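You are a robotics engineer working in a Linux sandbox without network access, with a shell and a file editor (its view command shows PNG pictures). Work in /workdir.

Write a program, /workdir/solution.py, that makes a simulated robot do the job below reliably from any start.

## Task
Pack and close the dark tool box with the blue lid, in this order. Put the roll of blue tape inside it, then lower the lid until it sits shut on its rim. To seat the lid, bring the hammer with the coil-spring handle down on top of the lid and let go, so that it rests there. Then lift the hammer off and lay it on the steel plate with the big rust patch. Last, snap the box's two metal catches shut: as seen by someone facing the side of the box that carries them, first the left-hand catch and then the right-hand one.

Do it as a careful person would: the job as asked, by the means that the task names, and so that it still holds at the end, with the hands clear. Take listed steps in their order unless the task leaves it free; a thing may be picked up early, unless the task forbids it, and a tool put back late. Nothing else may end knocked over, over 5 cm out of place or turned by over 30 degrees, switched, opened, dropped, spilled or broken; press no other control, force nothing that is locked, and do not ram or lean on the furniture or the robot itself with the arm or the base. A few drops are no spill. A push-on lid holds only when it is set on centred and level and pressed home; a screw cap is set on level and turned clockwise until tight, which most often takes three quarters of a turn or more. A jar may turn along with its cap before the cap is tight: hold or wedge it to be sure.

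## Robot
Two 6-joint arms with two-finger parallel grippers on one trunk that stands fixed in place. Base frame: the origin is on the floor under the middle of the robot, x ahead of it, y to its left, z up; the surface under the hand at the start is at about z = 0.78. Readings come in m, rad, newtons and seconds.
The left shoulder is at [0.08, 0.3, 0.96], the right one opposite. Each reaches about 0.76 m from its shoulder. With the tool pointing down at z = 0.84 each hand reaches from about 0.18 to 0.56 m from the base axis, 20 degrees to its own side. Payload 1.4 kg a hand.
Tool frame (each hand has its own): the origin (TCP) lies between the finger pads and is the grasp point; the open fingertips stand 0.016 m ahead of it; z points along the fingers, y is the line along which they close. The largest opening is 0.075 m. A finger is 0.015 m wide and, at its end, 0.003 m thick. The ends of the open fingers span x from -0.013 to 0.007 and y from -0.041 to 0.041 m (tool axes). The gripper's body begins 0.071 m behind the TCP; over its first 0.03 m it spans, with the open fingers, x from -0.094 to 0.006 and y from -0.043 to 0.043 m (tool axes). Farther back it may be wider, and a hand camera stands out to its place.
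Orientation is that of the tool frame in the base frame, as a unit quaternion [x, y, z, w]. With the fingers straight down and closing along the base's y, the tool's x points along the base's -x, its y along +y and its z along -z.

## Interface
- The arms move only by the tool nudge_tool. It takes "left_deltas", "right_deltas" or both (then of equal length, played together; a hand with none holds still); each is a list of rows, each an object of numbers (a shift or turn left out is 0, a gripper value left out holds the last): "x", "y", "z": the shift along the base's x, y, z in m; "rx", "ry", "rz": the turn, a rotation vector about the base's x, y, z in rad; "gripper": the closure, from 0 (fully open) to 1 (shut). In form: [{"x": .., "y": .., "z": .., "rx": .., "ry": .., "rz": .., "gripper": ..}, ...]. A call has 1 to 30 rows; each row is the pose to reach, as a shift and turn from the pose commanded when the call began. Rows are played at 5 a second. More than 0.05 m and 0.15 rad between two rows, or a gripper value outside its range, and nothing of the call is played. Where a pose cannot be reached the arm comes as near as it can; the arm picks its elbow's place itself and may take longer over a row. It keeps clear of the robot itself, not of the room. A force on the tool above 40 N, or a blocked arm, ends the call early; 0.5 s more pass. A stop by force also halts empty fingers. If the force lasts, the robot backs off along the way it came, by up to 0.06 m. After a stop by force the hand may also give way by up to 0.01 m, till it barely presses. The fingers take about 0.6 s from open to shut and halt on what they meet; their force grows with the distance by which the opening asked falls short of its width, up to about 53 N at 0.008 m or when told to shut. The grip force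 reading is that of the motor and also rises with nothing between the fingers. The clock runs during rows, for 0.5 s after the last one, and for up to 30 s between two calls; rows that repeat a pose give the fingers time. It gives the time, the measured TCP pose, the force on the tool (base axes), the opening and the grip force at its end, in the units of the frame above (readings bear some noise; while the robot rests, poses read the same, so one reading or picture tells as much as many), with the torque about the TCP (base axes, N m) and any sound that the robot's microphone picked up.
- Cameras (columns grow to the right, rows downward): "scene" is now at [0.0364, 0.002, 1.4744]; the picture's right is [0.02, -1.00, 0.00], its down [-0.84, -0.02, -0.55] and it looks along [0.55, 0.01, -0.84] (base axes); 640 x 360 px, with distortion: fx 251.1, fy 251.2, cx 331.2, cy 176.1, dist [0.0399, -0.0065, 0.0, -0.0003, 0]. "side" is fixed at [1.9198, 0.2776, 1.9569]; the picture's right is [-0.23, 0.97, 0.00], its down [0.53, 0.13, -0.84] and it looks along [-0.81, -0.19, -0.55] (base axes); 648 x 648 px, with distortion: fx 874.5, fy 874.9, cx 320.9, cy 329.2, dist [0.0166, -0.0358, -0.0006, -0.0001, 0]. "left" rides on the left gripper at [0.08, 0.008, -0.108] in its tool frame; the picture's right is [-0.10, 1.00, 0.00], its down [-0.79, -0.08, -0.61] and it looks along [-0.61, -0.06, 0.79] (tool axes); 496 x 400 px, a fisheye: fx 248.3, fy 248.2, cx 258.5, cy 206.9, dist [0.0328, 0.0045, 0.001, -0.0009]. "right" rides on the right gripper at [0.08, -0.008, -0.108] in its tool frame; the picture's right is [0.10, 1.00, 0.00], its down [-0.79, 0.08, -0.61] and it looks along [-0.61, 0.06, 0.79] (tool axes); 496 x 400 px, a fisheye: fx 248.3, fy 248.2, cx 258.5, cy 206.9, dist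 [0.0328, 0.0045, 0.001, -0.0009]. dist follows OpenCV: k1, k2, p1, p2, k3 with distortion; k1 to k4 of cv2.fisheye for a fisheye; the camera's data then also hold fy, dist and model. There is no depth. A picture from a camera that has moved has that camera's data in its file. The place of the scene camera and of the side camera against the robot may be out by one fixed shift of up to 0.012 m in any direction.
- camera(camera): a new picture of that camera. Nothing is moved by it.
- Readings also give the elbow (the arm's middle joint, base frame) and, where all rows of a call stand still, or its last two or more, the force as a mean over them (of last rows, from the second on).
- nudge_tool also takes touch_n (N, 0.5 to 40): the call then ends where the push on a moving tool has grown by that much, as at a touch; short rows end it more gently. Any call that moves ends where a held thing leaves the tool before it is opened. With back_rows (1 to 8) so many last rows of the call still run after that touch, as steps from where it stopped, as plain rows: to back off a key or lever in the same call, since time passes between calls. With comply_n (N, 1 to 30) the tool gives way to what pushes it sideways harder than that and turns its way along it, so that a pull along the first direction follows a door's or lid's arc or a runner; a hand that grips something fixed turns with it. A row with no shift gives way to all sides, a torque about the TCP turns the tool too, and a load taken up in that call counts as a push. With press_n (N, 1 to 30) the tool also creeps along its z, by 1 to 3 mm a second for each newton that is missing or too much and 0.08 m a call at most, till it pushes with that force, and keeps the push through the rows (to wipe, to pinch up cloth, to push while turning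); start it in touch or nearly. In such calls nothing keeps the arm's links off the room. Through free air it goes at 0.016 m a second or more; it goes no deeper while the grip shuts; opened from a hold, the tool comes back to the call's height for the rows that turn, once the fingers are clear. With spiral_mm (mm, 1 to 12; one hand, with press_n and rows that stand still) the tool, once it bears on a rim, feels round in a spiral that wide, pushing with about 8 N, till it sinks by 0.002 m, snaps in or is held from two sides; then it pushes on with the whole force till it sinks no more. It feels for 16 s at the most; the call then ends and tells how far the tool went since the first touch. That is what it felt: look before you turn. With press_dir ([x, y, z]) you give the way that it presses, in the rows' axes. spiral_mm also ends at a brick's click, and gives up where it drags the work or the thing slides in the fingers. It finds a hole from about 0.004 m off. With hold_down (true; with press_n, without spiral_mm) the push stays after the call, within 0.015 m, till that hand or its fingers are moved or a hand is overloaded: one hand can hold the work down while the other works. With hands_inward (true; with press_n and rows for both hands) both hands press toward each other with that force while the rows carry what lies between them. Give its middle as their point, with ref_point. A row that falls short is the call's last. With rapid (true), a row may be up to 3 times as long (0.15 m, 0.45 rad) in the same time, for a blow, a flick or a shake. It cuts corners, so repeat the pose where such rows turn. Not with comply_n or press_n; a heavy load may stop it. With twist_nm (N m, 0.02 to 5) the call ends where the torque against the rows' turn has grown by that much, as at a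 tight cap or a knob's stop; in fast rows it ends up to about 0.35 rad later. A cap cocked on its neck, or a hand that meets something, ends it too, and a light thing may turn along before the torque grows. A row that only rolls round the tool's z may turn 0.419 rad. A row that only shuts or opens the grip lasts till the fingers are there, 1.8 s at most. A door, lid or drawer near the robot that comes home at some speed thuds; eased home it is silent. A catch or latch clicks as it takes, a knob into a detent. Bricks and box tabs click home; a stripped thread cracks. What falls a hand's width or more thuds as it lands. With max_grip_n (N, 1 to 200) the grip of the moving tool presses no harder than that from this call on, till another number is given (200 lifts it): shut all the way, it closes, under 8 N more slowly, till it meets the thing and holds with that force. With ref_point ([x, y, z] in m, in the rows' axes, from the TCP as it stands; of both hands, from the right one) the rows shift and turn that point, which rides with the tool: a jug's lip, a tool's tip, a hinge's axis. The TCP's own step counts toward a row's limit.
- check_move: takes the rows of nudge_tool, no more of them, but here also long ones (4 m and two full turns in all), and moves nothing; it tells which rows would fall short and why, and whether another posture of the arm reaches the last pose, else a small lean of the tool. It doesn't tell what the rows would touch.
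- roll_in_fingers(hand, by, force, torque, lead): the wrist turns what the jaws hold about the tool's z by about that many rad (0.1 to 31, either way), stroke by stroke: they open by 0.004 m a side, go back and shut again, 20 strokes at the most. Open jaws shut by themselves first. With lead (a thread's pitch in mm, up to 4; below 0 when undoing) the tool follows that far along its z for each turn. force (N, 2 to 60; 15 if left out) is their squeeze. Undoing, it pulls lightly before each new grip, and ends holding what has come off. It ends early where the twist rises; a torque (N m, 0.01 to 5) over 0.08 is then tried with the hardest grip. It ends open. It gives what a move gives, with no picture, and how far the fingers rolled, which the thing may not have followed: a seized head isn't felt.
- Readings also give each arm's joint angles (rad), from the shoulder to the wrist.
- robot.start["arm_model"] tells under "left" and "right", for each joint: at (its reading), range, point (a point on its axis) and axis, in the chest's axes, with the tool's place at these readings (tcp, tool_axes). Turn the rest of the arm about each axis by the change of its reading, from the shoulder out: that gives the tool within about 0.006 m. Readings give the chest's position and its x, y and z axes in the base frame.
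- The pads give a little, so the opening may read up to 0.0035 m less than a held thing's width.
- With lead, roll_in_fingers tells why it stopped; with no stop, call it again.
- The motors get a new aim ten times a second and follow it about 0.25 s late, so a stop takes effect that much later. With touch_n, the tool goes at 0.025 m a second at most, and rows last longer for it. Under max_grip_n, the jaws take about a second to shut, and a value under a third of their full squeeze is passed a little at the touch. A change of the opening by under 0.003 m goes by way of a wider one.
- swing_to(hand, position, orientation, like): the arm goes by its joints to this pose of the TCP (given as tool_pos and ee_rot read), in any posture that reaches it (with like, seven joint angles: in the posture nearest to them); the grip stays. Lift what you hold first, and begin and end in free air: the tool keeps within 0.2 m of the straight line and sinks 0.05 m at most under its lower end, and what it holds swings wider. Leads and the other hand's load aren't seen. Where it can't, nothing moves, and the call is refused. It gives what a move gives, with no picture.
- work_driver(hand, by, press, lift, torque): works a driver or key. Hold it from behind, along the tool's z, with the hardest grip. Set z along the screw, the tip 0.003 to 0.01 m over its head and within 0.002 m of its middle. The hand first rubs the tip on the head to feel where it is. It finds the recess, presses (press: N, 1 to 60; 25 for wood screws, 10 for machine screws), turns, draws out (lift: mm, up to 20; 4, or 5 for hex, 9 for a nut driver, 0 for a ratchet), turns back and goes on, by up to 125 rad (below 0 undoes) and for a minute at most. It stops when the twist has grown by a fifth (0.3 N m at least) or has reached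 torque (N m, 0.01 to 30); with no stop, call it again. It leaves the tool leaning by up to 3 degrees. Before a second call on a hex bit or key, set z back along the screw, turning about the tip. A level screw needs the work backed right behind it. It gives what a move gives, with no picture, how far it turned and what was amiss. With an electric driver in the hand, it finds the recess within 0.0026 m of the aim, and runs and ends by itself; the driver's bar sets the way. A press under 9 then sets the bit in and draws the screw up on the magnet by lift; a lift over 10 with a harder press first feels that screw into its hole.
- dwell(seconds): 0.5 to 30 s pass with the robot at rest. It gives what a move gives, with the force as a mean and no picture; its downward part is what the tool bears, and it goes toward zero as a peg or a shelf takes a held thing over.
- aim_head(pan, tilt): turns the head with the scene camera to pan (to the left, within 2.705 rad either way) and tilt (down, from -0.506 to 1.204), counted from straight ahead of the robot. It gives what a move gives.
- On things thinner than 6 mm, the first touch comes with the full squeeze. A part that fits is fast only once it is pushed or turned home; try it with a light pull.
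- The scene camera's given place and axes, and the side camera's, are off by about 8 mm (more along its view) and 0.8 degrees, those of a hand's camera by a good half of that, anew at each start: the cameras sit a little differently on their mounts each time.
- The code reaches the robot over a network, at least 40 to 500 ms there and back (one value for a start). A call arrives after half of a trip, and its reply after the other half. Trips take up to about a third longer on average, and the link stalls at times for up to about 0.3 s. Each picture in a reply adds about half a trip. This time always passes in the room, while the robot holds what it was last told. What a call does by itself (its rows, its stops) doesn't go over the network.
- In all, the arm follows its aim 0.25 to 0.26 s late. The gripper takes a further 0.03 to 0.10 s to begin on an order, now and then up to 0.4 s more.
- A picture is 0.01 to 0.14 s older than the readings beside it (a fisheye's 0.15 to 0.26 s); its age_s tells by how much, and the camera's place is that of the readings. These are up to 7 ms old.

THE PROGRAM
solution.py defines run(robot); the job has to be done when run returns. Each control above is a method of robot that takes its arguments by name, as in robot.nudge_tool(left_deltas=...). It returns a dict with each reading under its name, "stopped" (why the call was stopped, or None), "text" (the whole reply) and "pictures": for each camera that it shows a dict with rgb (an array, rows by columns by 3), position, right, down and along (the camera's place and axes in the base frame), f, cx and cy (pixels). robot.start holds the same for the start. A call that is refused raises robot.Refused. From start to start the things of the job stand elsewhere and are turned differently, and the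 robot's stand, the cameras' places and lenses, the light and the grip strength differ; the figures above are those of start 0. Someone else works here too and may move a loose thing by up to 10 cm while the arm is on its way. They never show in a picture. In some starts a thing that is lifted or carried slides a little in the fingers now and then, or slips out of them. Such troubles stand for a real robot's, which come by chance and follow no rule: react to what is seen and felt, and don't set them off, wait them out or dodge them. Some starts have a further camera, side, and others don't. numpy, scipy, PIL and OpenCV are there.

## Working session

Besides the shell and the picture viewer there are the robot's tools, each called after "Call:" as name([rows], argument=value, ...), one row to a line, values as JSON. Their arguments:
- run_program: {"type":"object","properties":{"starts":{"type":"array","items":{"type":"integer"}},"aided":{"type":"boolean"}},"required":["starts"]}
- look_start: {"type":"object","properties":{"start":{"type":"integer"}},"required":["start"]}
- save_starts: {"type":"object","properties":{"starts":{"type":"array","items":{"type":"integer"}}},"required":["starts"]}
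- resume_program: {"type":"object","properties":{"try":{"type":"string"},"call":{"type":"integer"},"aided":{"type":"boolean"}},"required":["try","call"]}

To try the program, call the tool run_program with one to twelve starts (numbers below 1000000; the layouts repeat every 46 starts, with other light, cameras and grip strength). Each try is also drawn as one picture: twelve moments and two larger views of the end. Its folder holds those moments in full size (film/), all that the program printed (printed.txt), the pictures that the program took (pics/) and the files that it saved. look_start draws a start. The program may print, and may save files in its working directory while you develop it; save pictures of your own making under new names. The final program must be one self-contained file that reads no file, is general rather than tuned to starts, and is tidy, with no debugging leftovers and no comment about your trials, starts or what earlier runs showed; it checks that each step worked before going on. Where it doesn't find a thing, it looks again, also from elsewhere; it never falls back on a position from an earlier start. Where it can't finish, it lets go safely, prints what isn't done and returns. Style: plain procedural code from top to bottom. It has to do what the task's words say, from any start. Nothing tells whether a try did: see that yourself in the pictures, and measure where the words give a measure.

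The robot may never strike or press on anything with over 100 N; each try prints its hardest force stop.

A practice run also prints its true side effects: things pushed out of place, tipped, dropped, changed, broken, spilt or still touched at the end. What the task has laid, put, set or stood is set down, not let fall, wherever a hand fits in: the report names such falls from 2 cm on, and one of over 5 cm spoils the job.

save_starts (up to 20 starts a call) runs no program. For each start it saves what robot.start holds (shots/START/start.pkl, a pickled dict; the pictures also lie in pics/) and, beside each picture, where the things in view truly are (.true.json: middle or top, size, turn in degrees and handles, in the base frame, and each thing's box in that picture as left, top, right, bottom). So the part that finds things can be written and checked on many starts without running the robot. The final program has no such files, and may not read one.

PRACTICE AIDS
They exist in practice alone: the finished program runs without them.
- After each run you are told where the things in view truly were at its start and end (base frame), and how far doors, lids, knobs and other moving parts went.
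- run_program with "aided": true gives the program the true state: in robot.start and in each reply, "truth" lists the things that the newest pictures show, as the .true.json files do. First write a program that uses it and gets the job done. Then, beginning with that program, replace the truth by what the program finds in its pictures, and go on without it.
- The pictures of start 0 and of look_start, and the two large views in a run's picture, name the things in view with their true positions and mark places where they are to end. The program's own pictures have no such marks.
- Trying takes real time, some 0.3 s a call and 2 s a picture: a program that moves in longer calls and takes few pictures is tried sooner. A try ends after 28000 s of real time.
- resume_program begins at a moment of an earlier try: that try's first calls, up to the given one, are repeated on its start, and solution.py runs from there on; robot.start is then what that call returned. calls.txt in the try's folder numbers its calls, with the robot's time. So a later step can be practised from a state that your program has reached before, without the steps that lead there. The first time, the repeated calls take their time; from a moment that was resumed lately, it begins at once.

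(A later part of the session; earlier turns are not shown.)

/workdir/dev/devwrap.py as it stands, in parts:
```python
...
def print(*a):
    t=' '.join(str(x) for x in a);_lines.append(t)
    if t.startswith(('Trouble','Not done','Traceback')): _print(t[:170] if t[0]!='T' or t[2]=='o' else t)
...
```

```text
truly, at the start (base frame, m): masking tape middle [0.399, 0.15, 0.792], turned 90.0 degrees; tool box middle [0.614, -0.067, 0.841], turned 171.0 degrees; tool box lid middle [0.585, -0.239, 0.998], turned to 105.0 degrees (shut 0.0, open 105.0); chipping hammer middle [0.585, 0.264, 0.794], turned 90.0 degrees; rusty base plate middle [0.39, -0.383, 0.784], turned 121.0 degrees; left tool box catch middle [0.746, 0.042, 0.879], turned to 90.0 degrees (shut 0.0, open 90.0); right tool box catch middle [0.525, 0.079, 0.879], turned to 90.0 degrees (shut 0.0, open 90.0); fine grinding disc middle [0.548, 0.52, 0.789], turned 120.0 degrees; small bolt middle [0.424, 0.6, 0.784], turned 90.0 degrees; small bolt middle [0.464, 0.6, 0.784], turned 90.0 degrees; tube offcut middle [0.56, -0.52, 0.792], turned 110.0 degrees; tube offcut middle [0.645, -0.5, 0.792], turned -170.0 degrees; tube offcut middle [0.6, -0.585, 0.792], turned 150.0 degrees; wire brush middle [0.7, 0.55, 0.8], turned 90.0 degrees; fibre sanding disc middle [0.568, 0.681, 0.782], turned 120.0 degrees; fibre sanding disc middle [0.559, 0.691, 0.784], turned 160.0 degrees
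truly, at the end (base frame, m): masking tape middle [0.626, -0.072, 0.796], turned 19.0 degrees; tool box middle [0.615, -0.067, 0.841], turned 171.0 degrees; tool box lid middle [0.616, -0.065, 0.947], turned to -0.0 degrees (shut 0.0, open 105.0); chipping hammer middle [0.401, -0.398, 0.8], turned 123.0 degrees; rusty base plate middle [0.39, -0.383, 0.784], turned 121.0 degrees; left tool box catch middle [0.744, 0.028, 0.901], turned to 0.0 degrees (shut 0.0, open 90.0); right tool box catch middle [0.523, 0.064, 0.901], turned to 0.0 degrees (shut 0.0, open 90.0); vice jaw middle [0.248, -0.76, 0.85], slid to -0.0 (shut 0.0, open 0.08); vice screw bar middle [0.173, -0.76, 0.826], turned to -0.0 degrees (shut 0.0, open 200.0); small bolt middle [0.424, 0.6, 0.784], turned 90.0 degrees; small bolt middle [0.464, 0.6, 0.784], turned 90.0 degrees; fine grinding disc middle [0.548, 0.52, 0.789], turned 120.0 degrees; tube offcut middle [0.56, -0.52, 0.792], turned 110.0 degrees; fibre sanding disc middle [0.559, 0.691, 0.784], turned 160.0 degrees; fibre sanding disc middle [0.568, 0.681, 0.782], turned 120.0 degrees
truly, parts that move: tool box lid turns from 0 (shut) to 105 (open) degrees: 105 at the start, -0 to 105 on the way, -0 at the end; left tool box catch turns from 0 (shut) to 90 (open) degrees: 90 at the start, -0 to 90 on the way, 0 at the end; right tool box catch turns from 0 (shut) to 90 (open) degrees: 90 at the start, -0 to 90 on the way, 0 at the end; vice screw bar turns from 0 (shut) to 200 (open) degrees: -0 at the start, -0 to -0 on the way, -0 at the end; vice jaw slides from 0 (shut) to 80 (open) mm: -0 at the start, -0 to -0 on the way, -0 at the end; socket switch turns from -10 (shut) to 10 (open) degrees: 10 at the start, 10 to 10 on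 the way, 10 at the end; spindle lock button slides from 0 (shut) to 4 (open) mm: -0 at the start, -0 to -0 on the way, -0 at the end
Done: find the tool box
Done: put the tape in the box
Done: shut the lid
Done: rest the hammer on the lid
Done: lay the hammer on the plate
Done: get at the catches
Done: snap the left catch
Done: snap the right catch
Done: draw the hands clear

start 963048: the program ran to its end; ended at 441 s after 150 calls; force stops 0; side effects: none; picture: runs/030_start963048/film.png
truly, at the start (base frame, m): masking tape middle [0.391, 0.25, 0.792], turned 90.0 degrees; tool box middle [0.576, 0.04, 0.841], turned -177.0 degrees; tool box lid middle [0.585, -0.134, 0.998], turned to 105.0 degrees (shut 0.0, open 105.0); chipping hammer middle [0.558, 0.321, 0.794], turned 86.0 degrees; rusty base plate middle [0.53, -0.33, 0.784], turned -104.0 degrees; left tool box catch middle [0.681, 0.175, 0.879], turned to 90.0 degrees (shut 0.0, open 90.0); right tool box catch middle [0.457, 0.163, 0.879], turned to 90.0 degrees (shut 0.0, open 90.0); tube offcut middle [0.66, -0.42, 0.792], turned 110.0 degrees; vice jaw middle [0.348, -0.66, 0.85], slid to -0.0 (shut 0.0, open 0.08); tube offcut middle [0.7, -0.485, 0.792], turned 150.0 degrees; tube offcut middle [0.745, -0.4, 0.792], turned -170.0 degrees; vice screw bar middle [0.273, -0.66, 0.826], turned to -0.0 degrees (shut 0.0, open 200.0); fine grinding disc middle [0.648, 0.62, 0.789], turned 120.0 degrees; small bolt middle [0.524, 0.7, 0.784], turned 90.0 degrees; small bolt middle [0.564, 0.7, 0.784], turned 90.0 degrees; offcut tin middle [0.7, -0.62, 0.835], turned 90.0 degrees
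truly, at the end (base frame, m): masking tape middle [0.564, 0.027, 0.796], turned 53.0 degrees; tool box middle [0.577, 0.041, 0.841], turned -177.0 degrees; tool box lid middle [0.577, 0.043, 0.947], turned to -0.0 degrees (shut 0.0, open 105.0); chipping hammer middle [0.529, -0.343, 0.8], turned 85.0 degrees; rusty base plate middle [0.53, -0.33, 0.784], turned -104.0 degrees; left tool box catch middle [0.682, 0.161, 0.901], turned to 0.0 degrees (shut 0.0, open 90.0); right tool box catch middle [0.459, 0.148, 0.901], turned to 0.0 degrees (shut 0.0, open 90.0); vice screw bar middle [0.273, -0.66, 0.826], turned to -0.0 degrees (shut 0.0, open 200.0); vice jaw middle [0.348, -0.66, 0.85], slid to -0.0 (shut 0.0, open 0.08); small bolt middle [0.524, 0.7, 0.784], turned 90.0 degrees; socket switch middle [0.424, 0.845, 0.834], turned to 10.0 degrees (shut -10.0, open 10.0)
truly, parts that move: tool box lid turns from 0 (shut) to 105 (open) degrees: 105 at the start, -0 to 105 on the way, -0 at the end; left tool box catch turns from 0 (shut) to 90 (open) degrees: 90 at the start, -0 to 90 on the way, 0 at the end; right tool box catch turns from 0 (shut) to 90 (open) degrees: 90 at the start, -0 to 90 on the way, 0 at the end; vice jaw slides from 0 (shut) to 80 (open) mm: -0 at the start, -0 to -0 on the way, -0 at the end; vice screw bar turns from 0 (shut) to 200 (open) degrees: -0 at the start, -0 to -0 on the way, -0 at the end; socket switch turns from -10 (shut) to 10 (open) degrees: 10 at the start, 10 to 10 on the way, 10 at the end; spindle lock button slides from 0 (shut) to 4 (open) mm: -0 at the start, -0 to -0 on the way, -0 at the end
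Done: find the tool box
Done: put the tape in the box
Done: shut the lid
Done: rest the hammer on the lid
Done: lay the hammer on the plate
Done: get at the catches
Done: snap the left catch
Done: snap the right catch
Done: draw the hands clear

start 407063: the program ran to its end; ended at 464 s after 154 calls; force stops 0; side effects: none; picture: runs/030_start407063/film.png
truly, at the start (base frame, m): masking tape middle [0.336, 0.131, 0.792], turned 76.0 degrees; tool box middle [0.595, -0.128, 0.841], turned -178.0 degrees; tool box lid middle [0.6, -0.303, 0.998], turned to 105.0 degrees (shut 0.0, open 105.0); chipping hammer middle [0.624, 0.194, 0.794], turned -106.0 degrees; rusty base plate middle [0.512, -0.349, 0.784], turned 23.0 degrees; left tool box catch middle [0.703, 0.005, 0.879], turned to 90.0 degrees (shut 0.0, open 90.0); right tool box catch middle [0.479, -0.002, 0.879], turned to 90.0 degrees (shut 0.0, open 90.0); fine grinding disc middle [0.548, 0.52, 0.789], turned 120.0 degrees; small bolt middle [0.424, 0.6, 0.784], turned 90.0 degrees; small bolt middle [0.464, 0.6, 0.784], turned 90.0 degrees; tube offcut middle [0.56, -0.52, 0.792], turned 110.0 degrees; wire brush middle [0.7, 0.55, 0.8], turned 90.0 degrees; fibre sanding disc middle [0.568, 0.681, 0.782], turned 120.0 degrees; fibre sanding disc middle [0.559, 0.691, 0.784], turned 160.0 degrees; tube offcut middle [0.645, -0.5, 0.792], turned -170.0 degrees
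truly, at the end (base frame, m): masking tape middle [0.59, -0.115, 0.796], turned 32.0 degrees; tool box middle [0.596, -0.128, 0.841], turned -178.0 degrees; tool box lid middle [0.596, -0.126, 0.947], turned to -0.0 degrees (shut 0.0, open 105.0); chipping hammer middle [0.537, -0.352, 0.801], turned -169.0 degrees; rusty base plate middle [0.512, -0.349, 0.784], turned 23.0 degrees; left tool box catch middle [0.704, -0.011, 0.901], turned to 0.0 degrees (shut 0.0, open 90.0); right tool box catch middle [0.48, -0.018, 0.901], turned to 0.0 degrees (shut 0.0, open 90.0); vice jaw middle [0.248, -0.76, 0.85], slid to -0.0 (shut 0.0, open 0.08); socket switch middle [0.324, 0.745, 0.834], turned to 10.0 degrees (shut -10.0, open 10.0); vice screw bar middle [0.173, -0.76, 0.826], turned to -0.0 degrees (shut 0.0, open 200.0); small bolt middle [0.424, 0.6, 0.784], turned 90.0 degrees; small bolt middle [0.464, 0.6, 0.784], turned 90.0 degrees; grinder plug middle [0.325, 0.83, 0.842], turned 90.0 degrees; tube offcut middle [0.56, -0.52, 0.792], turned 110.0 degrees; fine grinding disc middle [0.548, 0.52, 0.789], turned 120.0 degrees
truly, parts that move: tool box lid turns from 0 (shut) to 105 (open) degrees: 105 at the start, -0 to 105 on the way, -0 at the end; left tool box catch turns from 0 (shut) to 90 (open) degrees: 90 at the start, -0 to 90 on the way, 0 at the end; right tool box catch turns from 0 (shut) to 90 (open) degrees: 90 at the start, -0 to 90 on the way, 0 at the end; socket switch turns from -10 (shut) to 10 (open) degrees: 10 at the start, 10 to 10 on the way, 10 at the end; vice jaw slides from 0 (shut) to 80 (open) mm: -0 at the start, -0 to -0 on the way, -0 at the end; vice screw bar turns from 0 (shut) to 200 (open) degrees: -0 at the start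, -0 to -0 on the way, -0 at the end; spindle lock button slides from 0 (shut) to 4 (open) mm: -0 at the start, -0 to -0 on the way, -0 at the end; grinder switch slides from 0 (shut) to 10 (open) mm: -0 at the start, -0 to -0 on the way, -0 at the end
Done: find the tool box
Done: put the tape in the box
Done: shut the lid
Done: rest the hammer on the lid
Done: lay the hammer on the plate
Done: get at the catches
Done: snap the left catch
Done: snap the right catch
Done: draw the hands clear

start 601550: the program ran to its end; ended at 423 s after 147 calls; force stops 0; side effects: none; picture: runs/030_start601550/film.png
truly, at the start (base frame, m): masking tape middle [0.401, 0.227, 0.792], turned -155.0 degrees; tool box middle [0.574, -0.02, 0.841], turned 180.0 degrees; tool box lid middle [0.574, -0.195, 0.998], turned to 105.0 degrees (shut 0.0, open 105.0); chipping hammer middle [0.617, 0.25, 0.794], turned -98.0 degrees; rusty base plate middle [0.494, -0.305, 0.784], turned 168.0 degrees; left tool box catch middle [0.686, 0.11, 0.879], turned to 90.0 degrees (shut 0.0, open 90.0); right tool box catch middle [0.462, 0.11, 0.879], turned to 90.0 degrees (shut 0.0, open 90.0); fine grinding disc middle [0.498, 0.52, 0.789], turned 120.0 degrees; tube offcut middle [0.51, -0.52, 0.792], turned 110.0 degrees; tube offcut middle [0.595, -0.5, 0.792], turned -170.0 degrees; small bolt middle [0.414, 0.6, 0.784], turned 90.0 degrees; small bolt middle [0.374, 0.6, 0.784], turned 90.0 degrees; tube offcut middle [0.55, -0.585, 0.792], turned 150.0 degrees; wire brush middle [0.65, 0.55, 0.8], turned 90.0 degrees; fibre sanding disc middle [0.518, 0.681, 0.782], turned 120.0 degrees; coarse grinding disc middle [0.807, 0.283, 0.797], turned -171.0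 degrees
truly, at the end (base frame, m): masking tape middle [0.566, -0.029, 0.796], turned -137.0 degrees; tool box middle [0.575, -0.02, 0.841], turned -180.0 degrees; tool box lid middle [0.575, -0.018, 0.947], turned to -0.0 degrees (shut 0.0, open 105.0); chipping hammer middle [0.521, -0.314, 0.8], turned 166.0 degrees; rusty base plate middle [0.494, -0.305, 0.784], turned 168.0 degrees; left tool box catch middle [0.686, 0.095, 0.901], turned to 0.0 degrees (shut 0.0, open 90.0); right tool box catch middle [0.462, 0.094, 0.901], turned to 0.1 degrees (shut 0.0, open 90.0); small bolt middle [0.374, 0.6, 0.784], turned 90.0 degrees; socket switch middle [0.274, 0.745, 0.834], turned to 10.0 degrees (shut -10.0, open 10.0); vice jaw middle [0.198, -0.76, 0.85], slid to -0.0 (shut 0.0, open 0.08); small bolt middle [0.414, 0.6, 0.784], turned 90.0 degrees; vice screw bar middle [0.123, -0.76, 0.826], turned to -0.0 degrees (shut 0.0, open 200.0); fine grinding disc middle [0.498, 0.52, 0.789], turned 120.0 degrees; tube offcut middle [0.51, -0.52, 0.792], turned 110.0 degrees; tube offcut middle [0.55, -0.585, 0.792], turned 150.0 degrees; fibre sanding disc middle [0.509, 0.691, 0.784], turned 160.0 degrees
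truly, parts that move: tool box lid turns from 0 (shut) to 105 (open) degrees: 105 at the start, -0 to 105 on the way, -0 at the end; left tool box catch turns from 0 (shut) to 90 (open) degrees: 90 at the start, 0 to 90 on the way, 0 at the end; right tool box catch turns from 0 (shut) to 90 (open) degrees: 90 at the start, 0.1 to 90 on the way, 0.1 at the end; socket switch turns from -10 (shut) to 10 (open) degrees: 10 at the start, 10 to 10 on the way, 10 at the end; vice jaw slides from 0 (shut) to 80 (open) mm: -0 at the start, -0 to -0 on the way, -0 at the end; vice screw bar turns from 0 (shut) to 200 (open) degrees: -0 at the start, -0 to -0 on the way, -0 at the end; spindle lock button slides from 0 (shut) to 4 (open) mm: -0 at the start, -0 to -0 on the way, -0 at the end; grinder switch slides from 0 (shut) to 10 (open) mm: -0 at the start, -0 to -0 on the way, -0 at the end
Done: find the tool box
Done: put the tape in the box
Done: shut the lid
Done: rest the hammer on the lid
Done: lay the hammer on the plate
Done: get at the catches
Done: snap the left catch
Done: snap the right catch
Done: draw the hands clear

start 98344: the program ran to its end; ended at 510 s after 152 calls; force stops 0; side effects: none; picture: runs/030_start98344/film.png
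truly, at the start (base frame, m): masking tape middle [0.312, 0.1, 0.792], turned 90.0 degrees; tool box middle [0.519, -0.07, 0.841], turned 180.0 degrees; tool box lid middle [0.519, -0.245, 0.998], turned to 105.0 degrees (shut 0.0, open 105.0); chipping hammer middle [0.471, 0.211, 0.794], turned 84.0 degrees; rusty base plate middle [0.447, -0.34, 0.784], turned -31.0 degrees; left tool box catch middle [0.631, 0.06, 0.879], turned to 90.0 degrees (shut 0.0, open 90.0); right tool box catch middle [0.407, 0.06, 0.879], turned to 90.0 degrees (shut 0.0, open 90.0); fine grinding disc middle [0.548, 0.47, 0.789], turned 120.0 degrees; tube offcut middle [0.56, -0.57, 0.792], turned 110.0 degrees; small bolt middle [0.424, 0.55, 0.784], turned 90.0 degrees; small bolt middle [0.464, 0.55, 0.784], turned 90.0 degrees; tube offcut middle [0.645, -0.55, 0.792], turned -170.0 degrees; tube offcut middle [0.6, -0.635, 0.792], turned 150.0 degrees; fibre sanding disc middle [0.568, 0.631, 0.782], turned 120.0 degrees; wire brush middle [0.7, 0.5, 0.8], turned 90.0 degrees; fibre sanding disc middle [0.559, 0.641, 0.784], turned 160.0 degrees
truly, at the end (base frame, m): masking tape middle [0.501, -0.092, 0.796], turned 27.0 degrees; tool box middle [0.517, -0.072, 0.841], turned 180.0 degrees; tool box lid middle [0.517, -0.07, 0.947], turned to -0.0 degrees (shut 0.0, open 105.0); chipping hammer middle [0.48, -0.355, 0.801], turned 161.0 degrees; rusty base plate middle [0.447, -0.34, 0.784], turned -31.0 degrees; left tool box catch middle [0.63, 0.041, 0.901], turned to 0.0 degrees (shut 0.0, open 90.0); right tool box catch middle [0.406, 0.043, 0.901], turned to 0.0 degrees (shut 0.0, open 90.0); socket switch middle [0.324, 0.695, 0.834], turned to 10.0 degrees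 (shut -10.0, open 10.0); small bolt middle [0.424, 0.55, 0.784], turned 90.0 degrees; small bolt middle [0.464, 0.55, 0.784], turned 90.0 degrees; vice jaw middle [0.248, -0.81, 0.85], slid to -0.0 (shut 0.0, open 0.08); vice screw bar middle [0.173, -0.81, 0.826], turned to -0.0 degrees (shut 0.0, open 200.0); fine grinding disc middle [0.548, 0.47, 0.789], turned 120.0 degrees; tube offcut middle [0.56, -0.57, 0.792], turned 110.0 degrees; fibre sanding disc middle [0.559, 0.641, 0.784], turned 160.0 degrees; fibre sanding disc middle [0.568, 0.631, 0.782], turned 120.0 degrees
truly, parts that move: tool box lid turns from 0 (shut) to 105 (open) degrees: 105 at the start, -0 to 105 on the way, -0 at the end; left tool box catch turns from 0 (shut) to 90 (open) degrees: 90 at the start, -0 to 90 on the way, 0 at the end; right tool box catch turns from 0 (shut) to 90 (open) degrees: 90 at the start, -0 to 90 on the way, 0 at the end; socket switch turns from -10 (shut) to 10 (open) degrees: 10 at the start, 10 to 10 on the way, 10 at the end; vice jaw slides from 0 (shut) to 80 (open) mm: -0 at the start, -0 to -0 on the way, -0 at the end; vice screw bar turns from 0 (shut) to 200 (open) degrees: -0 at the start, -0 to -0 on the way, -0 at the end; spindle lock button slides from 0 (shut) to 4 (open) mm: -0 at the start, -0 to -0 on the way, -0 at the end; grinder switch slides from 0 (shut) to 10 (open) mm: -0 at the start, -0 to -0 on the way, -0 at the end
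Done: find the tool box
Done: put the tape in the box
Done: shut the lid
Done: rest the hammer on the lid
Done: lay the hammer on the plate
Done: get at the catches
Done: snap the left catch
Done: snap the right catch
Done: draw the hands clear

start 793761: the program ran to its end; ended at 448 s after 168 calls; force stops 0; side effects: none; picture: runs/030_start793761/film.png
truly, at the start (base frame, m): masking tape middle [0.263, 0.054, 0.792], turned -75.0 degrees; tool box middle [0.62, -0.008, 0.841], turned 169.0 degrees; tool box lid middle [0.585, -0.179, 0.998], turned to 105.0 degrees (shut 0.0, open 105.0); chipping hammer middle [0.536, 0.226, 0.794], turned -180.0 degrees; rusty base plate middle [0.487, -0.291, 0.784], turned -33.0 degrees; left tool box catch middle [0.755, 0.097, 0.879], turned to 90.0 degrees (shut 0.0, open 90.0); right tool box catch middle [0.536, 0.141, 0.879], turned to 90.0 degrees (shut 0.0, open 90.0); fine grinding disc middle [0.448, 0.47, 0.789], turned 120.0 degrees; small bolt middle [0.364, 0.55, 0.784], turned 90.0 degrees; small bolt middle [0.324, 0.55, 0.784], turned 90.0 degrees; tube offcut middle [0.46, -0.57, 0.792], turned 110.0 degrees; tube offcut middle [0.545, -0.55, 0.792], turned -170.0 degrees; wire brush middle [0.6, 0.5, 0.8], turned 90.0 degrees; fibre sanding disc middle [0.468, 0.631, 0.782], turned 120.0 degrees; tube offcut middle [0.5, -0.635, 0.792], turned 150.0 degrees; fibre sanding disc middle [0.459, 0.641, 0.784], turned 160.0 degrees
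truly, at the end (base frame, m): masking tape middle [0.613, -0.013, 0.796], turned 5.0 degrees; tool box middle [0.614, -0.013, 0.841], turned 167.0 degrees; tool box lid middle [0.614, -0.011, 0.947], turned to -0.0 degrees (shut 0.0, open 105.0); chipping hammer middle [0.517, -0.299, 0.801], turned 143.0 degrees; rusty base plate middle [0.487, -0.291, 0.784], turned -33.0 degrees; left tool box catch middle [0.748, 0.073, 0.901], turned to 0.0 degrees (shut 0.0, open 90.0); right tool box catch middle [0.53, 0.123, 0.901], turned to 0.0 degrees (shut 0.0, open 90.0); socket switch middle [0.224, 0.695, 0.834], turned to 10.0 degrees (shut -10.0, open 10.0); small bolt middle [0.324, 0.55, 0.784], turned 90.0 degrees; small bolt middle [0.364, 0.55, 0.784], turned 90.0 degrees; fine grinding disc middle [0.448, 0.47, 0.789], turned 120.0 degrees; tube offcut middle [0.46, -0.57, 0.792], turned 110.0 degrees; fibre sanding disc middle [0.459, 0.641, 0.784], turned 160.0 degrees; fibre sanding disc middle [0.468, 0.631, 0.782], turned 120.0 degrees; vice jaw middle [0.148, -0.81, 0.85], slid to -0.0 (shut 0.0, open 0.08); tube offcut middle [0.5, -0.635, 0.792], turned 150.0 degrees
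truly, parts that move: tool box lid turns from 0 (shut) to 105 (open) degrees: 105 at the start, -0 to 105 on the way, -0 at the end; left tool box catch turns from 0 (shut) to 90 (open) degrees: 90 at the start, 0 to 90 on the way, 0 at the end; right tool box catch turns from 0 (shut) to 90 (open) degrees: 90 at the start, -0 to 90 on the way, 0 at the end; socket switch turns from -10 (shut) to 10 (open) degrees: 10 at the start, 10 to 10 on the way, 10 at the end; vice jaw slides from 0 (shut) to 80 (open) mm: -0 at the start, -0 to -0 on the way, -0 at the end; spindle lock button slides from 0 (shut) to 4 (open) mm: -0 at the start, -0 to -0 on the way, -0 at the end; vice screw bar turns from 0 (shut) to 200 (open) degrees: -0 at the start, -0 to -0 on the way, -0 at the end; grinder switch slides from 0 (shut) to 10 (open) mm: -0 at the start, -0 to -0 on the way, -0 at the end
Done: find the tool box
Done: put the tape in the box
Done: shut the lid
Done: rest the hammer on the lid
Done: lay the hammer on the plate
Done: get at the catches
Trouble, trying to snap the left catch: the left catch hasn't taken
Done: snap the left catch
Done: snap the right catch
Done: draw the hands clear

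start 959100: the program ran to its end; ended at 463 s after 151 calls; force stops 0; side effects: none; picture: runs/030_start959100/film.png
truly, at the start (base frame, m): masking tape middle [0.413, 0.156, 0.792], turned 90.0 degrees; tool box middle [0.569, -0.06, 0.841], turned -176.0 degrees; tool box lid middle [0.581, -0.234, 0.998], turned to 105.0 degrees (shut 0.0, open 105.0); chipping hammer middle [0.652, 0.27, 0.794], turned -7.0 degrees; rusty base plate middle [0.611, -0.36, 0.784], turned -172.0 degrees; left tool box catch middle [0.672, 0.077, 0.879], turned to 90.0 degrees (shut 0.0, open 90.0); right tool box catch middle [0.449, 0.062, 0.879], turned to 90.0 degrees (shut 0.0, open 90.0); fine grinding disc middle [0.598, 0.47, 0.789], turned 120.0 degrees; small bolt middle [0.474, 0.55, 0.784], turned 90.0 degrees; small bolt middle [0.514, 0.55, 0.784], turned 90.0 degrees; tube offcut middle [0.61, -0.57, 0.792], turned 110.0 degrees; tube offcut middle [0.695, -0.55, 0.792], turned -170.0 degrees; tube offcut middle [0.65, -0.635, 0.792], turned 150.0 degrees; socket switch middle [0.374, 0.695, 0.834], turned to 10.0 degrees (shut -10.0, open 10.0); fibre sanding disc middle [0.618, 0.631, 0.782], turned 120.0 degrees; vice jaw middle [0.298, -0.81, 0.85], slid to -0.0 (shut 0.0, open 0.08)
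truly, at the end (base frame, m): masking tape middle [0.564, -0.08, 0.796], turned 45.0 degrees; tool box middle [0.57, -0.06, 0.841], turned -176.0 degrees; tool box lid middle [0.569, -0.058, 0.947], turned to -0.0 degrees (shut 0.0, open 105.0); chipping hammer middle [0.634, -0.363, 0.8], turned -157.0 degrees; rusty base plate middle [0.611, -0.36, 0.784], turned -172.0 degrees; left tool box catch middle [0.674, 0.061, 0.901], turned to 0.0 degrees (shut 0.0, open 90.0); right tool box catch middle [0.45, 0.046, 0.901], turned to 0.0 degrees (shut 0.0, open 90.0); socket switch middle [0.374, 0.695, 0.834], turned to 10.0 degrees (shut -10.0, open 10.0); grinder plug middle [0.375, 0.78, 0.842], turned 90.0 degrees; small bolt middle [0.474, 0.55, 0.784], turned 90.0 degrees; vice jaw middle [0.298, -0.81, 0.85], slid to -0.0 (shut 0.0, open 0.08); vice screw bar middle [0.223, -0.81, 0.826], turned to -0.0 degrees (shut 0.0, open 200.0); small bolt middle [0.514, 0.55, 0.784], turned 90.0 degrees; fine grinding disc middle [0.598, 0.47, 0.789], turned 120.0 degrees
truly, parts that move: tool box lid turns from 0 (shut) to 105 (open) degrees: 105 at the start, -0 to 105 on the way, -0 at the end; left tool box catch turns from 0 (shut) to 90 (open) degrees: 90 at the start, -0 to 90 on the way, 0 at the end; right tool box catch turns from 0 (shut) to 90 (open) degrees: 90 at the start, -0 to 90 on the way, 0 at the end; socket switch turns from -10 (shut) to 10 (open) degrees: 10 at the start, 10 to 10 on the way, 10 at the end; vice jaw slides from 0 (shut) to 80 (open) mm: -0 at the start, -0 to -0 on the way, -0 at the end; vice screw bar turns from 0 (shut) to 200 (open) degrees: -0 at the start, -0 to -0 on the way, -0 at the end; spindle lock button slides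 from 0 (shut) to 4 (open) mm: -0 at the start, -0 to -0 on the way, -0 at the end; grinder switch slides from 0 (shut) to 10 (open) mm: -0 at the start, -0 to -0 on the way, -0 at the end
Done: find the tool box
Done: put the tape in the box
Done: shut the lid
Done: rest the hammer on the lid
Done: lay the hammer on the plate
Done: get at the catches
Done: snap the left catch
Done: snap the right catch
Done: draw the hands clear

start 868855: the program ran to its end; ended at 505 s after 162 calls; force stops 0; side effects: none; picture: runs/030_start868855/film.png
truly, at the start (base frame, m): masking tape middle [0.363, 0.229, 0.792], turned 90.0 degrees; tool box middle [0.563, -0.067, 0.841], turned 173.0 degrees; tool box lid middle [0.541, -0.24, 0.998], turned to 105.0 degrees (shut 0.0, open 105.0); chipping hammer middle [0.52, 0.355, 0.794], turned -180.0 degrees; rusty base plate middle [0.373, -0.319, 0.784], turned 70.0 degrees; left tool box catch middle [0.691, 0.047, 0.879], turned to 90.0 degrees (shut 0.0, open 90.0); right tool box catch middle [0.469, 0.076, 0.879], turned to 90.0 degrees (shut 0.0, open 90.0); fine grinding disc middle [0.548, 0.52, 0.789], turned 120.0 degrees; tube offcut middle [0.645, -0.5, 0.792], turned -170.0 degrees; tube offcut middle [0.6, -0.585, 0.792], turned 150.0 degrees; small bolt middle [0.424, 0.6, 0.784], turned 90.0 degrees; small bolt middle [0.464, 0.6, 0.784], turned 90.0 degrees; vice jaw middle [0.248, -0.76, 0.85], slid to -0.0 (shut 0.0, open 0.08); offcut tin middle [0.6, -0.72, 0.835], turned 90.0 degrees; vice screw bar middle [0.173, -0.76, 0.826], turned to -0.0 degrees (shut 0.0, open 200.0); wire brush middle [0.7, 0.55, 0.8], turned 90.0 degrees
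truly, at the end (base frame, m): masking tape middle [0.556, -0.083, 0.796], turned 18.0 degrees; tool box middle [0.564, -0.067, 0.841], turned 173.0 degrees; tool box lid middle [0.564, -0.065, 0.947], turned to -0.0 degrees (shut 0.0, open 105.0); chipping hammer middle [0.388, -0.315, 0.801], turned -144.0 degrees; rusty base plate middle [0.373, -0.319, 0.784], turned 70.0 degrees; left tool box catch middle [0.689, 0.032, 0.901], turned to 0.0 degrees (shut 0.0, open 90.0); right tool box catch middle [0.467, 0.06, 0.901], turned to 0.0 degrees (shut 0.0, open 90.0); vice jaw middle [0.248, -0.76, 0.85], slid to -0.0 (shut 0.0, open 0.08); socket switch middle [0.324, 0.745, 0.834], turned to 10.0 degrees (shut -10.0, open 10.0); vice screw bar middle [0.173, -0.76, 0.826], turned to -0.0 degrees (shut 0.0, open 200.0); small bolt middle [0.424, 0.6, 0.784], turned 90.0 degrees; small bolt middle [0.464, 0.6, 0.784], turned 90.0 degrees; fine grinding disc middle [0.548, 0.52, 0.789], turned 120.0 degrees; tube offcut middle [0.56, -0.52, 0.792], turned 110.0 degrees
truly, parts that move: tool box lid turns from 0 (shut) to 105 (open) degrees: 105 at the start, -0 to 105 on the way, -0 at the end; left tool box catch turns from 0 (shut) to 90 (open) degrees: 90 at the start, -0 to 90 on the way, 0 at the end; right tool box catch turns from 0 (shut) to 90 (open) degrees: 90 at the start, -0 to 90 on the way, 0 at the end; vice jaw slides from 0 (shut) to 80 (open) mm: -0 at the start, -0 to -0 on the way, -0 at the end; vice screw bar turns from 0 (shut) to 200 (open) degrees: -0 at the start, -0 to -0 on the way, -0 at the end; socket switch turns from -10 (shut) to 10 (open) degrees: 10 at the start, 10 to 10 on the way, 10 at the end; spindle lock button slides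 from 0 (shut) to 4 (open) mm: -0 at the start, -0 to -0 on the way, -0 at the end
Done: find the tool box
Trouble, trying to put the tape in the box: the tape isn't where it was
Done: put the tape in the box
Done: shut the lid
Done: rest the hammer on the lid
Done: lay the hammer on the plate
Done: get at the catches
Done: snap the left catch
Done: snap the right catch
Done: draw the hands clear

start 772744: the program ran to its end; ended at 510 s after 175 calls; force stops 0; side effects: none; picture: runs/030_start772744/film.png
truly, at the start (base frame, m): masking tape middle [0.389, 0.11, 0.792], turned -89.0 degrees; tool box middle [0.629, -0.173, 0.841], turned -170.0 degrees; tool box lid middle [0.66, -0.345, 0.998], turned to 105.0 degrees (shut 0.0, open 105.0); chipping hammer middle [0.561, 0.168, 0.794], turned 80.0 degrees; rusty base plate middle [0.465, -0.432, 0.784], turned 111.0 degrees; left tool box catch middle [0.716, -0.026, 0.879], turned to 90.0 degrees (shut 0.0, open 90.0); right tool box catch middle [0.496, -0.066, 0.879], turned to 90.0 degrees (shut 0.0, open 90.0); fine grinding disc middle [0.548, 0.42, 0.789], turned 120.0 degrees; small bolt middle [0.424, 0.5, 0.784], turned 90.0 degrees; small bolt middle [0.464, 0.5, 0.784], turned 90.0 degrees; fibre sanding disc middle [0.568, 0.581, 0.782], turned 120.0 degrees; fibre sanding disc middle [0.559, 0.591, 0.784], turned 160.0 degrees; socket switch middle [0.324, 0.645, 0.834], turned to 10.0 degrees (shut -10.0, open 10.0); wire brush middle [0.7, 0.45, 0.8], turned 90.0 degrees; fibre sanding disc middle [0.588, 0.634, 0.781], turned 90.0 degrees; tube offcut middle [0.56, -0.62, 0.792], turned 110.0 degrees
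truly, at the end (base frame, m): masking tape middle [0.62, -0.16, 0.796], turned -107.0 degrees; tool box middle [0.629, -0.173, 0.841], turned -170.0 degrees; tool box lid middle [0.629, -0.171, 0.947], turned to -0.0 degrees (shut 0.0, open 105.0); chipping hammer middle [0.477, -0.457, 0.801], turned 147.0 degrees; rusty base plate middle [0.465, -0.432, 0.784], turned 111.0 degrees; left tool box catch middle [0.719, -0.041, 0.901], turned to 0.0 degrees (shut 0.0, open 90.0); right tool box catch middle [0.499, -0.081, 0.901], turned to 0.0 degrees (shut 0.0, open 90.0); socket switch middle [0.324, 0.645, 0.834], turned to 10.0 degrees (shut -10.0, open 10.0); grinder plug middle [0.325, 0.73, 0.842], turned 90.0 degrees; small bolt middle [0.424, 0.5, 0.784], turned 90.0 degrees; small bolt middle [0.464, 0.5, 0.784], turned 90.0 degrees; vice jaw middle [0.248, -0.86, 0.85], slid to -0.0 (shut 0.0, open 0.08); vice screw bar middle [0.173, -0.86, 0.826], turned to -0.0 degrees (shut 0.0, open 200.0); fine grinding disc middle [0.548, 0.42, 0.789], turned 120.0 degrees; fibre sanding disc middle [0.559, 0.591, 0.784], turned 160.0 degrees; fibre sanding disc middle [0.568, 0.581, 0.782], turned 120.0 degrees
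truly, parts that move: tool box lid turns from 0 (shut) to 105 (open) degrees: 105 at the start, -0 to 105 on the way, -0 at the end; left tool box catch turns from 0 (shut) to 90 (open) degrees: 90 at the start, -0 to 90 on the way, 0 at the end; right tool box catch turns from 0 (shut) to 90 (open) degrees: 90 at the start, -0 to 90 on the way, 0 at the end; socket switch turns from -10 (shut) to 10 (open) degrees: 10 at the start, 10 to 10 on the way, 10 at the end; vice jaw slides from 0 (shut) to 80 (open) mm: -0 at the start, -0 to -0 on the way, -0 at the end; spindle lock button slides from 0 (shut) to 4 (open) mm: -0 at the start, -0 to -0 on the way, -0 at the end; grinder switch slides from 0 (shut) to 10 (open) mm: -0 at the start, -0 to -0 on the way, -0 at the end; vice screw bar turns from 0 (shut) to 200 (open) degrees: -0 at the start, -0 to -0 on the way, -0 at the end
Done: find the tool box
Done: put the tape in the box
Done: shut the lid
Done: rest the hammer on the lid
Done: lay the hammer on the plate
Done: get at the catches
Done: snap the left catch
Done: snap the right catch
Done: draw the hands clear
```

View /workdir/runs/030_start793761/film.png

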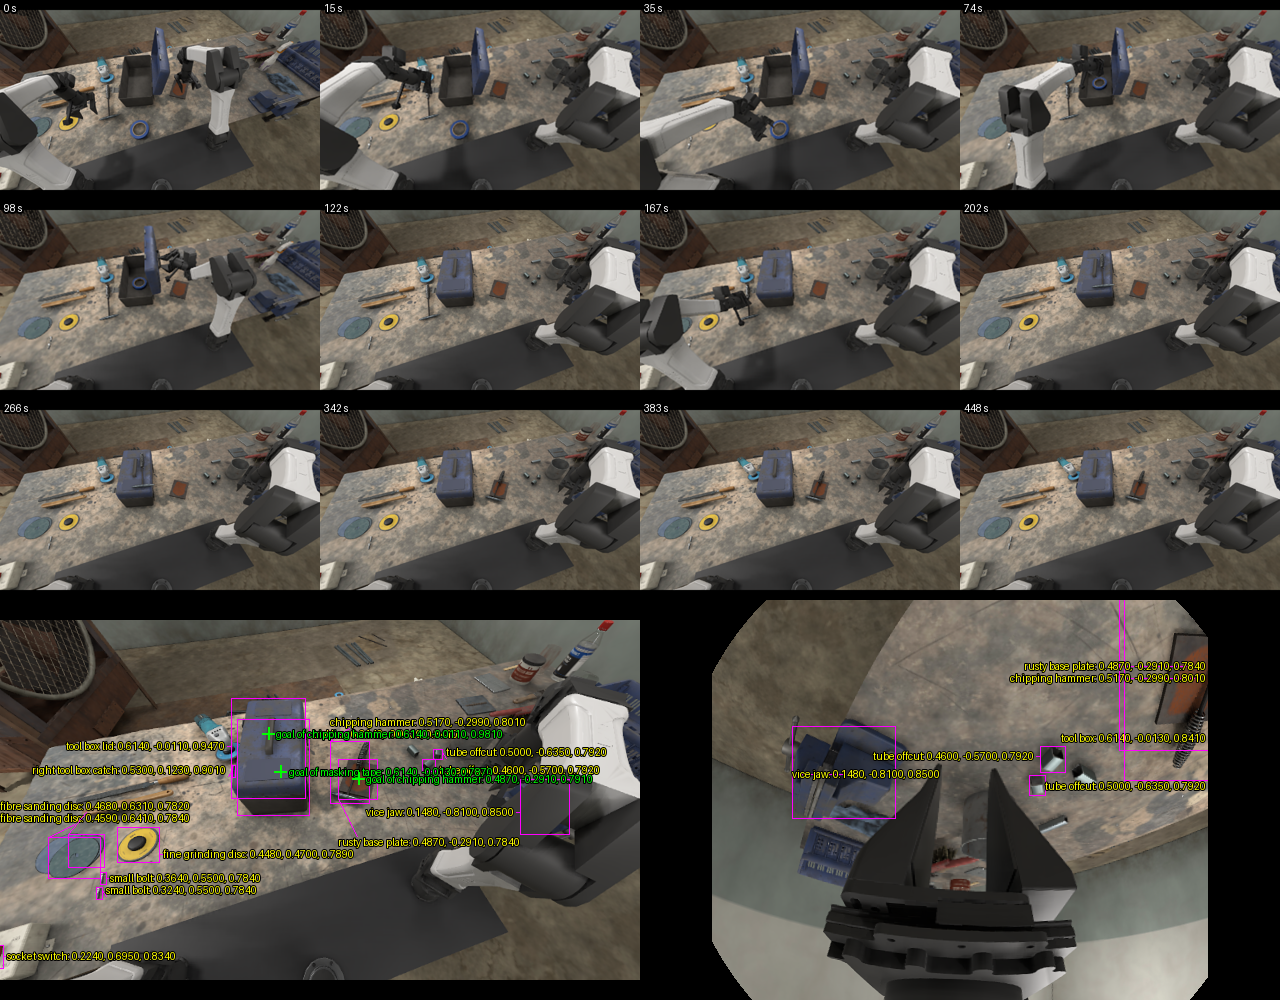

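```bash
cd /workdir; ls runs/030_start793761/pics | head -80 | tr '\n' ' '; echo; tail -n 75 runs/030_start793761/calls.txt | cut -c1-150 | head -80
```

```text
000_left.json 000_left.png 000_right.json 000_right.png 000_scene.json 000_scene.png 000_side.json 000_side.png 001_left.json 001_left.png 002_right.json 002_right.png 003_scene.json 003_scene.png 007_scene.json 007_scene.png 010_left.json 010_left.png 012_scene.json 012_scene.png 013_scene.json 013_scene.png 018_left.json 018_left.png 020_left.json 020_left.png 035_left.json 035_left.png 045_left.json 045_left.png 046_left.json 046_left.png 049_scene.json 049_scene.png 053_right.json 053_right.png 070_scene.json 070_scene.png 071_scene.json 071_scene.png 072_scene.json 072_scene.png 076_left.json 076_left.png 078_left.json 078_left.png 091_left.json 091_left.png 103_scene.json 103_scene.png 104_scene.json 104_scene.png 105_scene.json 105_scene.png 106_scene.json 106_scene.png 107_scene.json 107_scene.png 110_right.json 110_right.png 113_right.json 113_right.png 124_right.json 124_right.png 135_scene.json 135_scene.png 136_scene.json 136_scene.png 137_scene.json 137_scene.png 138_scene.json 138_scene.png 139_scene.json 139_scene.png 142_left.json 142_left.png 158_scene.json 158_scene.png 161_left.json 161_left.png 
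94 286.0 s nudge_tool
95 287.0 s nudge_tool
96 288.4 s nudge_tool
97 289.5 s nudge_tool
98 291.1 s nudge_tool
99 292.8 s nudge_tool
100 299.8 s nudge_tool
101 299.8 s camera
102 301.8 s nudge_tool
103 303.2 s nudge_tool
104 305.3 s nudge_tool
105 306.9 s nudge_tool
106 308.5 s nudge_tool
107 309.4 s nudge_tool
108 311.2 s nudge_tool
109 312.8 s nudge_tool
110 315.8 s nudge_tool
111 315.8 s camera
112 317.6 s camera
113 342.4 s camera
114 345.0 s camera
115 347.1 s camera
116 351.3 s nudge_tool
117 357.3 s nudge_tool
118 357.3 s camera
119 360.6 s nudge_tool
120 362.0 s nudge_tool
121 363.4 s nudge_tool
122 364.7 s nudge_tool
123 366.1 s nudge_tool
124 367.6 s nudge_tool
125 368.9 s nudge_tool
126 370.3 s nudge_tool
127 371.5 s nudge_tool
128 372.9 s nudge_tool
129 374.0 s nudge_tool
130 375.8 s nudge_tool
131 377.2 s nudge_tool
132 383.2 s nudge_tool
133 383.2 s camera
134 386.0 s nudge_tool
135 392.0 s nudge_tool
136 392.1 s camera
137 395.0 s nudge_tool
138 396.4 s nudge_tool
139 397.9 s nudge_tool
140 399.2 s nudge_tool
141 400.6 s nudge_tool
142 402.0 s nudge_tool
143 403.3 s nudge_tool
144 404.7 s nudge_tool
145 406.1 s nudge_tool
146 407.4 s nudge_tool
147 408.8 s nudge_tool
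148 410.2 s nudge_tool
149 411.6 s nudge_tool
150 413.3 s nudge_tool
151 413.4 s camera
152 416.3 s nudge_tool
153 423.8 s nudge_tool
154 423.9 s camera
155 427.2 s nudge_tool
156 428.6 s nudge_tool
157 430.0 s nudge_tool
158 431.4 s nudge_tool
159 432.7 s nudge_tool
160 434.1 s nudge_tool
161 435.5 s nudge_tool
162 436.8 s nudge_tool
163 438.2 s nudge_tool
164 439.6 s nudge_tool
165 440.9 s nudge_tool
166 442.3 s nudge_tool
167 444.1 s nudge_tool
168 447.9 s nudge_tool
```

```bash
cd /workdir; python3 - <<'EOF'
import cv2,numpy as np
d='runs/030_start793761/pics/'
import glob
fs=sorted(glob.glob(d+'1[3-9]*_*.png'));print([f.split('/')[-1] for f in fs])
ims=[]
for n in ['139_scene','158_scene',[f.split('/')[-1][:-4] for f in fs if 'scene' in f][-1]]:
    im=cv2.imread(d+n+'.png')[60:200,160:330];im=cv2.resize(im,(486,400),interpolation=cv2.INTER_CUBIC);cv2.putText(im,n,(5,20),0,0.6,(0,255,255),2);ims.append(im)
row1=np.hstack(ims)
ims=[]
for n in [f.split('/')[-1][:-4] for f in fs if 'left' in f][:3]:
    im=cv2.imread(d+n+'.png')[:,:486].copy();cv2.putText(im,n,(5,20),0,0.6,(0,255,255),2);ims.append(im)
cv2.imwrite('dev/m0.png',np.vstack([row1,np.hstack(ims)]))
EOF
```

```text
['135_scene.png', '136_scene.png', '137_scene.png', '138_scene.png', '139_scene.png', '142_left.png', '158_scene.png', '161_left.png', '177_scene.png', '180_left.png']
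```

View /workdir/dev/m0.png

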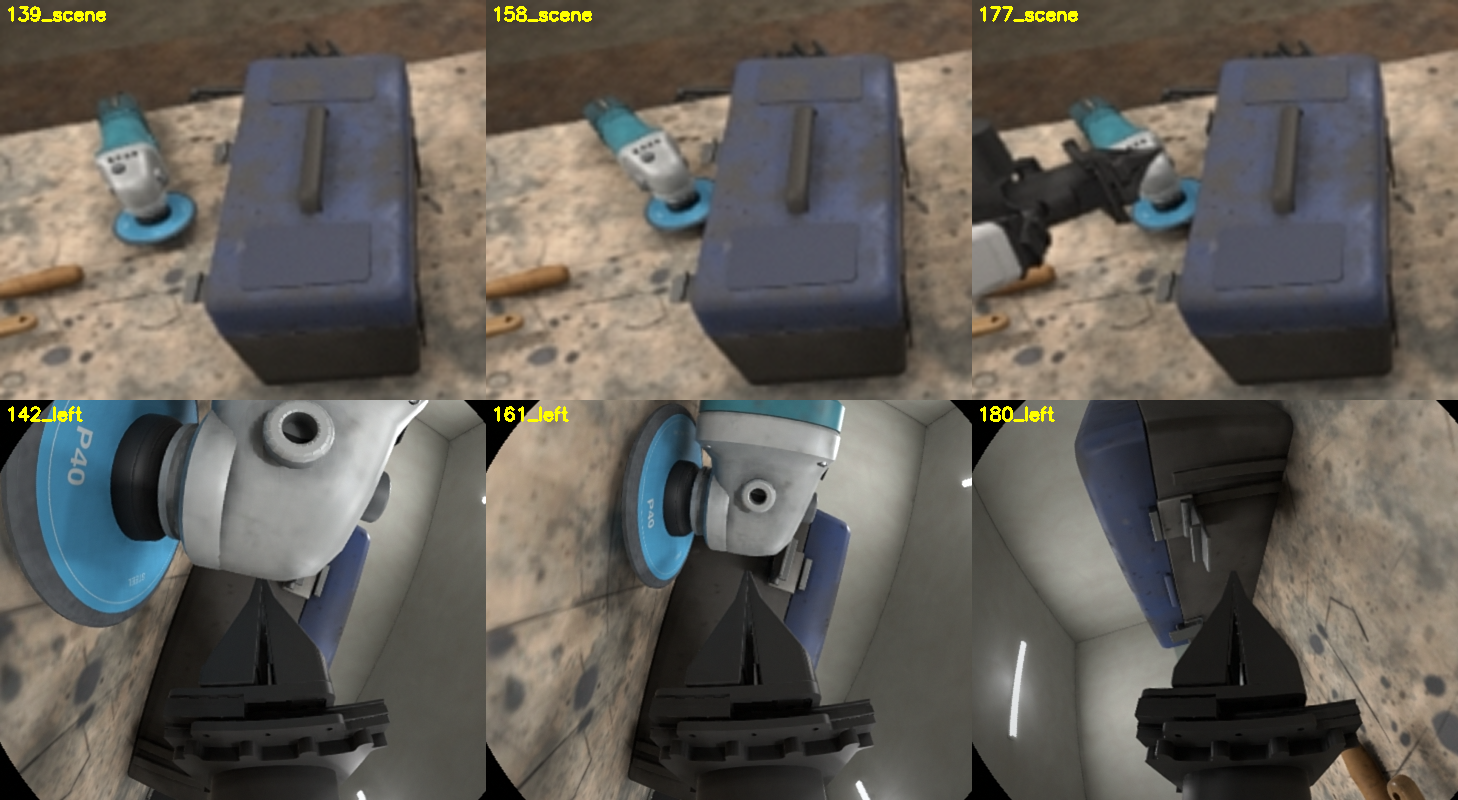

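```bash
cd /workdir; ls shots | tr '\n' ' '; echo; python3 - <<'EOF'
import json,glob,os,numpy as np,collections
names=collections.Counter()
for s in sorted(map(int,os.listdir('shots'))):
    T={}
    for f in glob.glob('shots/%d/**/*.true.json'%s,recursive=True):
        d=json.load(open(f));d=d if isinstance(d,list) else d.get('things',d)
        for t in d: T[t['name']]=t
    for n in T: names[n]+=1
    if s==0:
        for n in T: print(n,{k:v for k,v in T[n].items() if k not in('name',)})
print(names)
EOF
```

```text
0 1 10 11 12 13 14 15 16 17 18 19 2 20 21 22 23 24 25 26 27 28 29 3 30 31 32 33 34 35 36 37 38 39 4 40 41 42 43 44 45 46 47 48 49 5 50 51 52 53 54 55 56 57 58 59 6 7 8 9 
masking tape {'centre': [0.413, 0.156, 0.792], 'size': [0.112, 0.112, 0.025], 'yaw': 90.0, 'tilt': 0, 'foot_top_z': [0.78, 0.805], 'box': [75, 113, 183, 224]}
tool box {'centre': [0.569, -0.06, 0.841], 'size': [0.4, 0.208, 0.123], 'yaw': -176.0, 'tilt': 0, 'foot_top_z': [0.78, 0.903], 'box': [-36, 146, 166, 383]}
tool box lid {'centre': [0.581, -0.234, 0.998], 'handles': [[0.58, -0.227, 1.109]], 'moves': 'turns', 'axis': [1.0, 0.07, 0.0], 'pivot': [0.576, -0.166, 0.904], 'now': 105.0, 'shut_open': [0.0, 105.0], 'box': [-31, 282, 122, 480]}
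chipping hammer {'centre': [0.652, 0.27, 0.794], 'size': [0.284, 0.132, 0.029], 'yaw': -7.0, 'tilt': 2, 'foot_top_z': [0.774, 0.813], 'box': [247, 234, 271, 311]}
rusty base plate {'centre': [0.611, -0.36, 0.784], 'size': [0.16, 0.12, 0.008], 'yaw': -172.0, 'tilt': 0, 'foot_top_z': [0.78, 0.788]}
left tool box catch {'centre': [0.672, 0.077, 0.879], 'handles': [[0.67, 0.102, 0.877]], 'moves': 'turns', 'axis': [-1.0, -0.07, 0.0], 'pivot': [0.673, 0.058, 0.882], 'now': 90.0, 'shut_open': [0.0, 90.0], 'box': [123, 340, 167, 363]}
right tool box catch {'centre': [0.449, 0.062, 0.879], 'handles': [[0.447, 0.087, 0.877]], 'moves': 'turns', 'axis': [-1.0, -0.07, 0.0], 'pivot': [0.45, 0.043, 0.882], 'now': 90.0, 'shut_open': [0.0, 90.0], 'box': [17, 238, 73, 282]}
small bolt {'centre': [0.514, 0.55, 0.784], 'size': [0.011, 0.01, 0.029], 'yaw': 90.0, 'tilt': 85, 'foot_top_z': [0.778, 0.79], 'box': [449, 198, 459, 219]}
fine grinding disc {'centre': [0.598, 0.47, 0.789], 'size': [0.115, 0.115, 0.018], 'yaw': 120.0, 'tilt': 180, 'foot_top_z': [0.78, 0.798], 'box': [388, 227, 427, 268]}
tube offcut {'centre': [0.65, -0.635, 0.792], 'size': [0.028, 0.025, 0.025], 'yaw': 150.0, 'tilt': 0, 'foot_top_z': [0.78, 0.805]}
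fibre sanding disc {'centre': [0.609, 0.641, 0.784], 'size': [0.125, 0.125, 0.002], 'yaw': 160.0, 'tilt': 0, 'foot_top_z': [0.783, 0.785], 'box': [443, 217, 503, 273]}
vice jaw {'centre': [0.298, -0.81, 0.85], 'moves': 'slides', 'axis': [-1.0, 0.0, 0.0], 'now': -0.0, 'shut_open': [0.0, 0.08]}
Counter({'masking tape': 60, 'tool box': 60, 'tool box lid': 60, 'chipping hammer': 60, 'rusty base plate': 60, 'left tool box catch': 60, 'right tool box catch': 60, 'small bolt': 60, 'fine grinding disc': 60, 'tube offcut': 59, 'fibre sanding disc': 49, 'wire brush': 48, 'flat file': 18, 'vice jaw': 15, 'vice screw bar': 8, 'offcut tin': 8, 'socket switch': 6, 'coarse grinding disc': 4})
```

```bash
cd /workdir; cat > dev/t_knock.py <<'EOF'
"t_knock.py rundirs: things other than the job's whose true place changed during aided runs"
import sys,os,pickle,numpy as np
for path in sys.argv[1:]:
    if not os.path.exists(path+'/log.pkl'): continue
    log=pickle.load(open(path+'/log.pkl','rb'));seen={};out=[]
    for i,(n,k,r) in enumerate(log):
        for t in r.get('truth',[]):
            if t['name'] in('masking tape','chipping hammer') or 'tool box' in t['name']: continue
            seen.setdefault(t['name'],[]).append((i,np.array(t['centre']),t.get('yaw',0)))
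    for name,v in seen.items():
        if name in('small bolt','tube offcut','fibre sanding disc'):
            n=len({tuple(np.round(p,3)) for _,p,_ in v})
            if n>{'small bolt':2,'tube offcut':3,'fibre sanding disc':3}[name]: out.append('%s %d places'%(name,n))
            continue
        d=[np.linalg.norm(p-v[0][1]) for _,p,_ in v]
        if max(d)>0.002: out.append('%s %.0f mm %.0f deg at #%d'%(name,1000*d[-1],v[-1][2]-v[0][2],v[np.argmax(np.array(d)>0.002)][0]))
    if out: print(path.split('/')[-1],out)
EOF
python3 dev/t_knock.py runs/01[3-9]_* runs/02[0-9]_*
```

```text
016_start31 ['spindle lock button 52 mm 0 deg at #129', 'coarse grinding disc 57 mm 16 deg at #131', 'angle grinder 24 mm 16 deg at #130', 'grinder switch 28 mm 0 deg at #130']
018_start259 ['coarse grinding disc 5 mm 0 deg at #196', 'spindle lock button 5 mm 0 deg at #196', 'angle grinder 5 mm 0 deg at #196', 'grinder switch 5 mm 0 deg at #196']
021_start278 ['weld spatter 332 mm -40 deg at #206']
022_start370 ['weld spatter 332 mm -40 deg at #163']
022_start489 ['weld spatter 127 mm 40 deg at #177']
```

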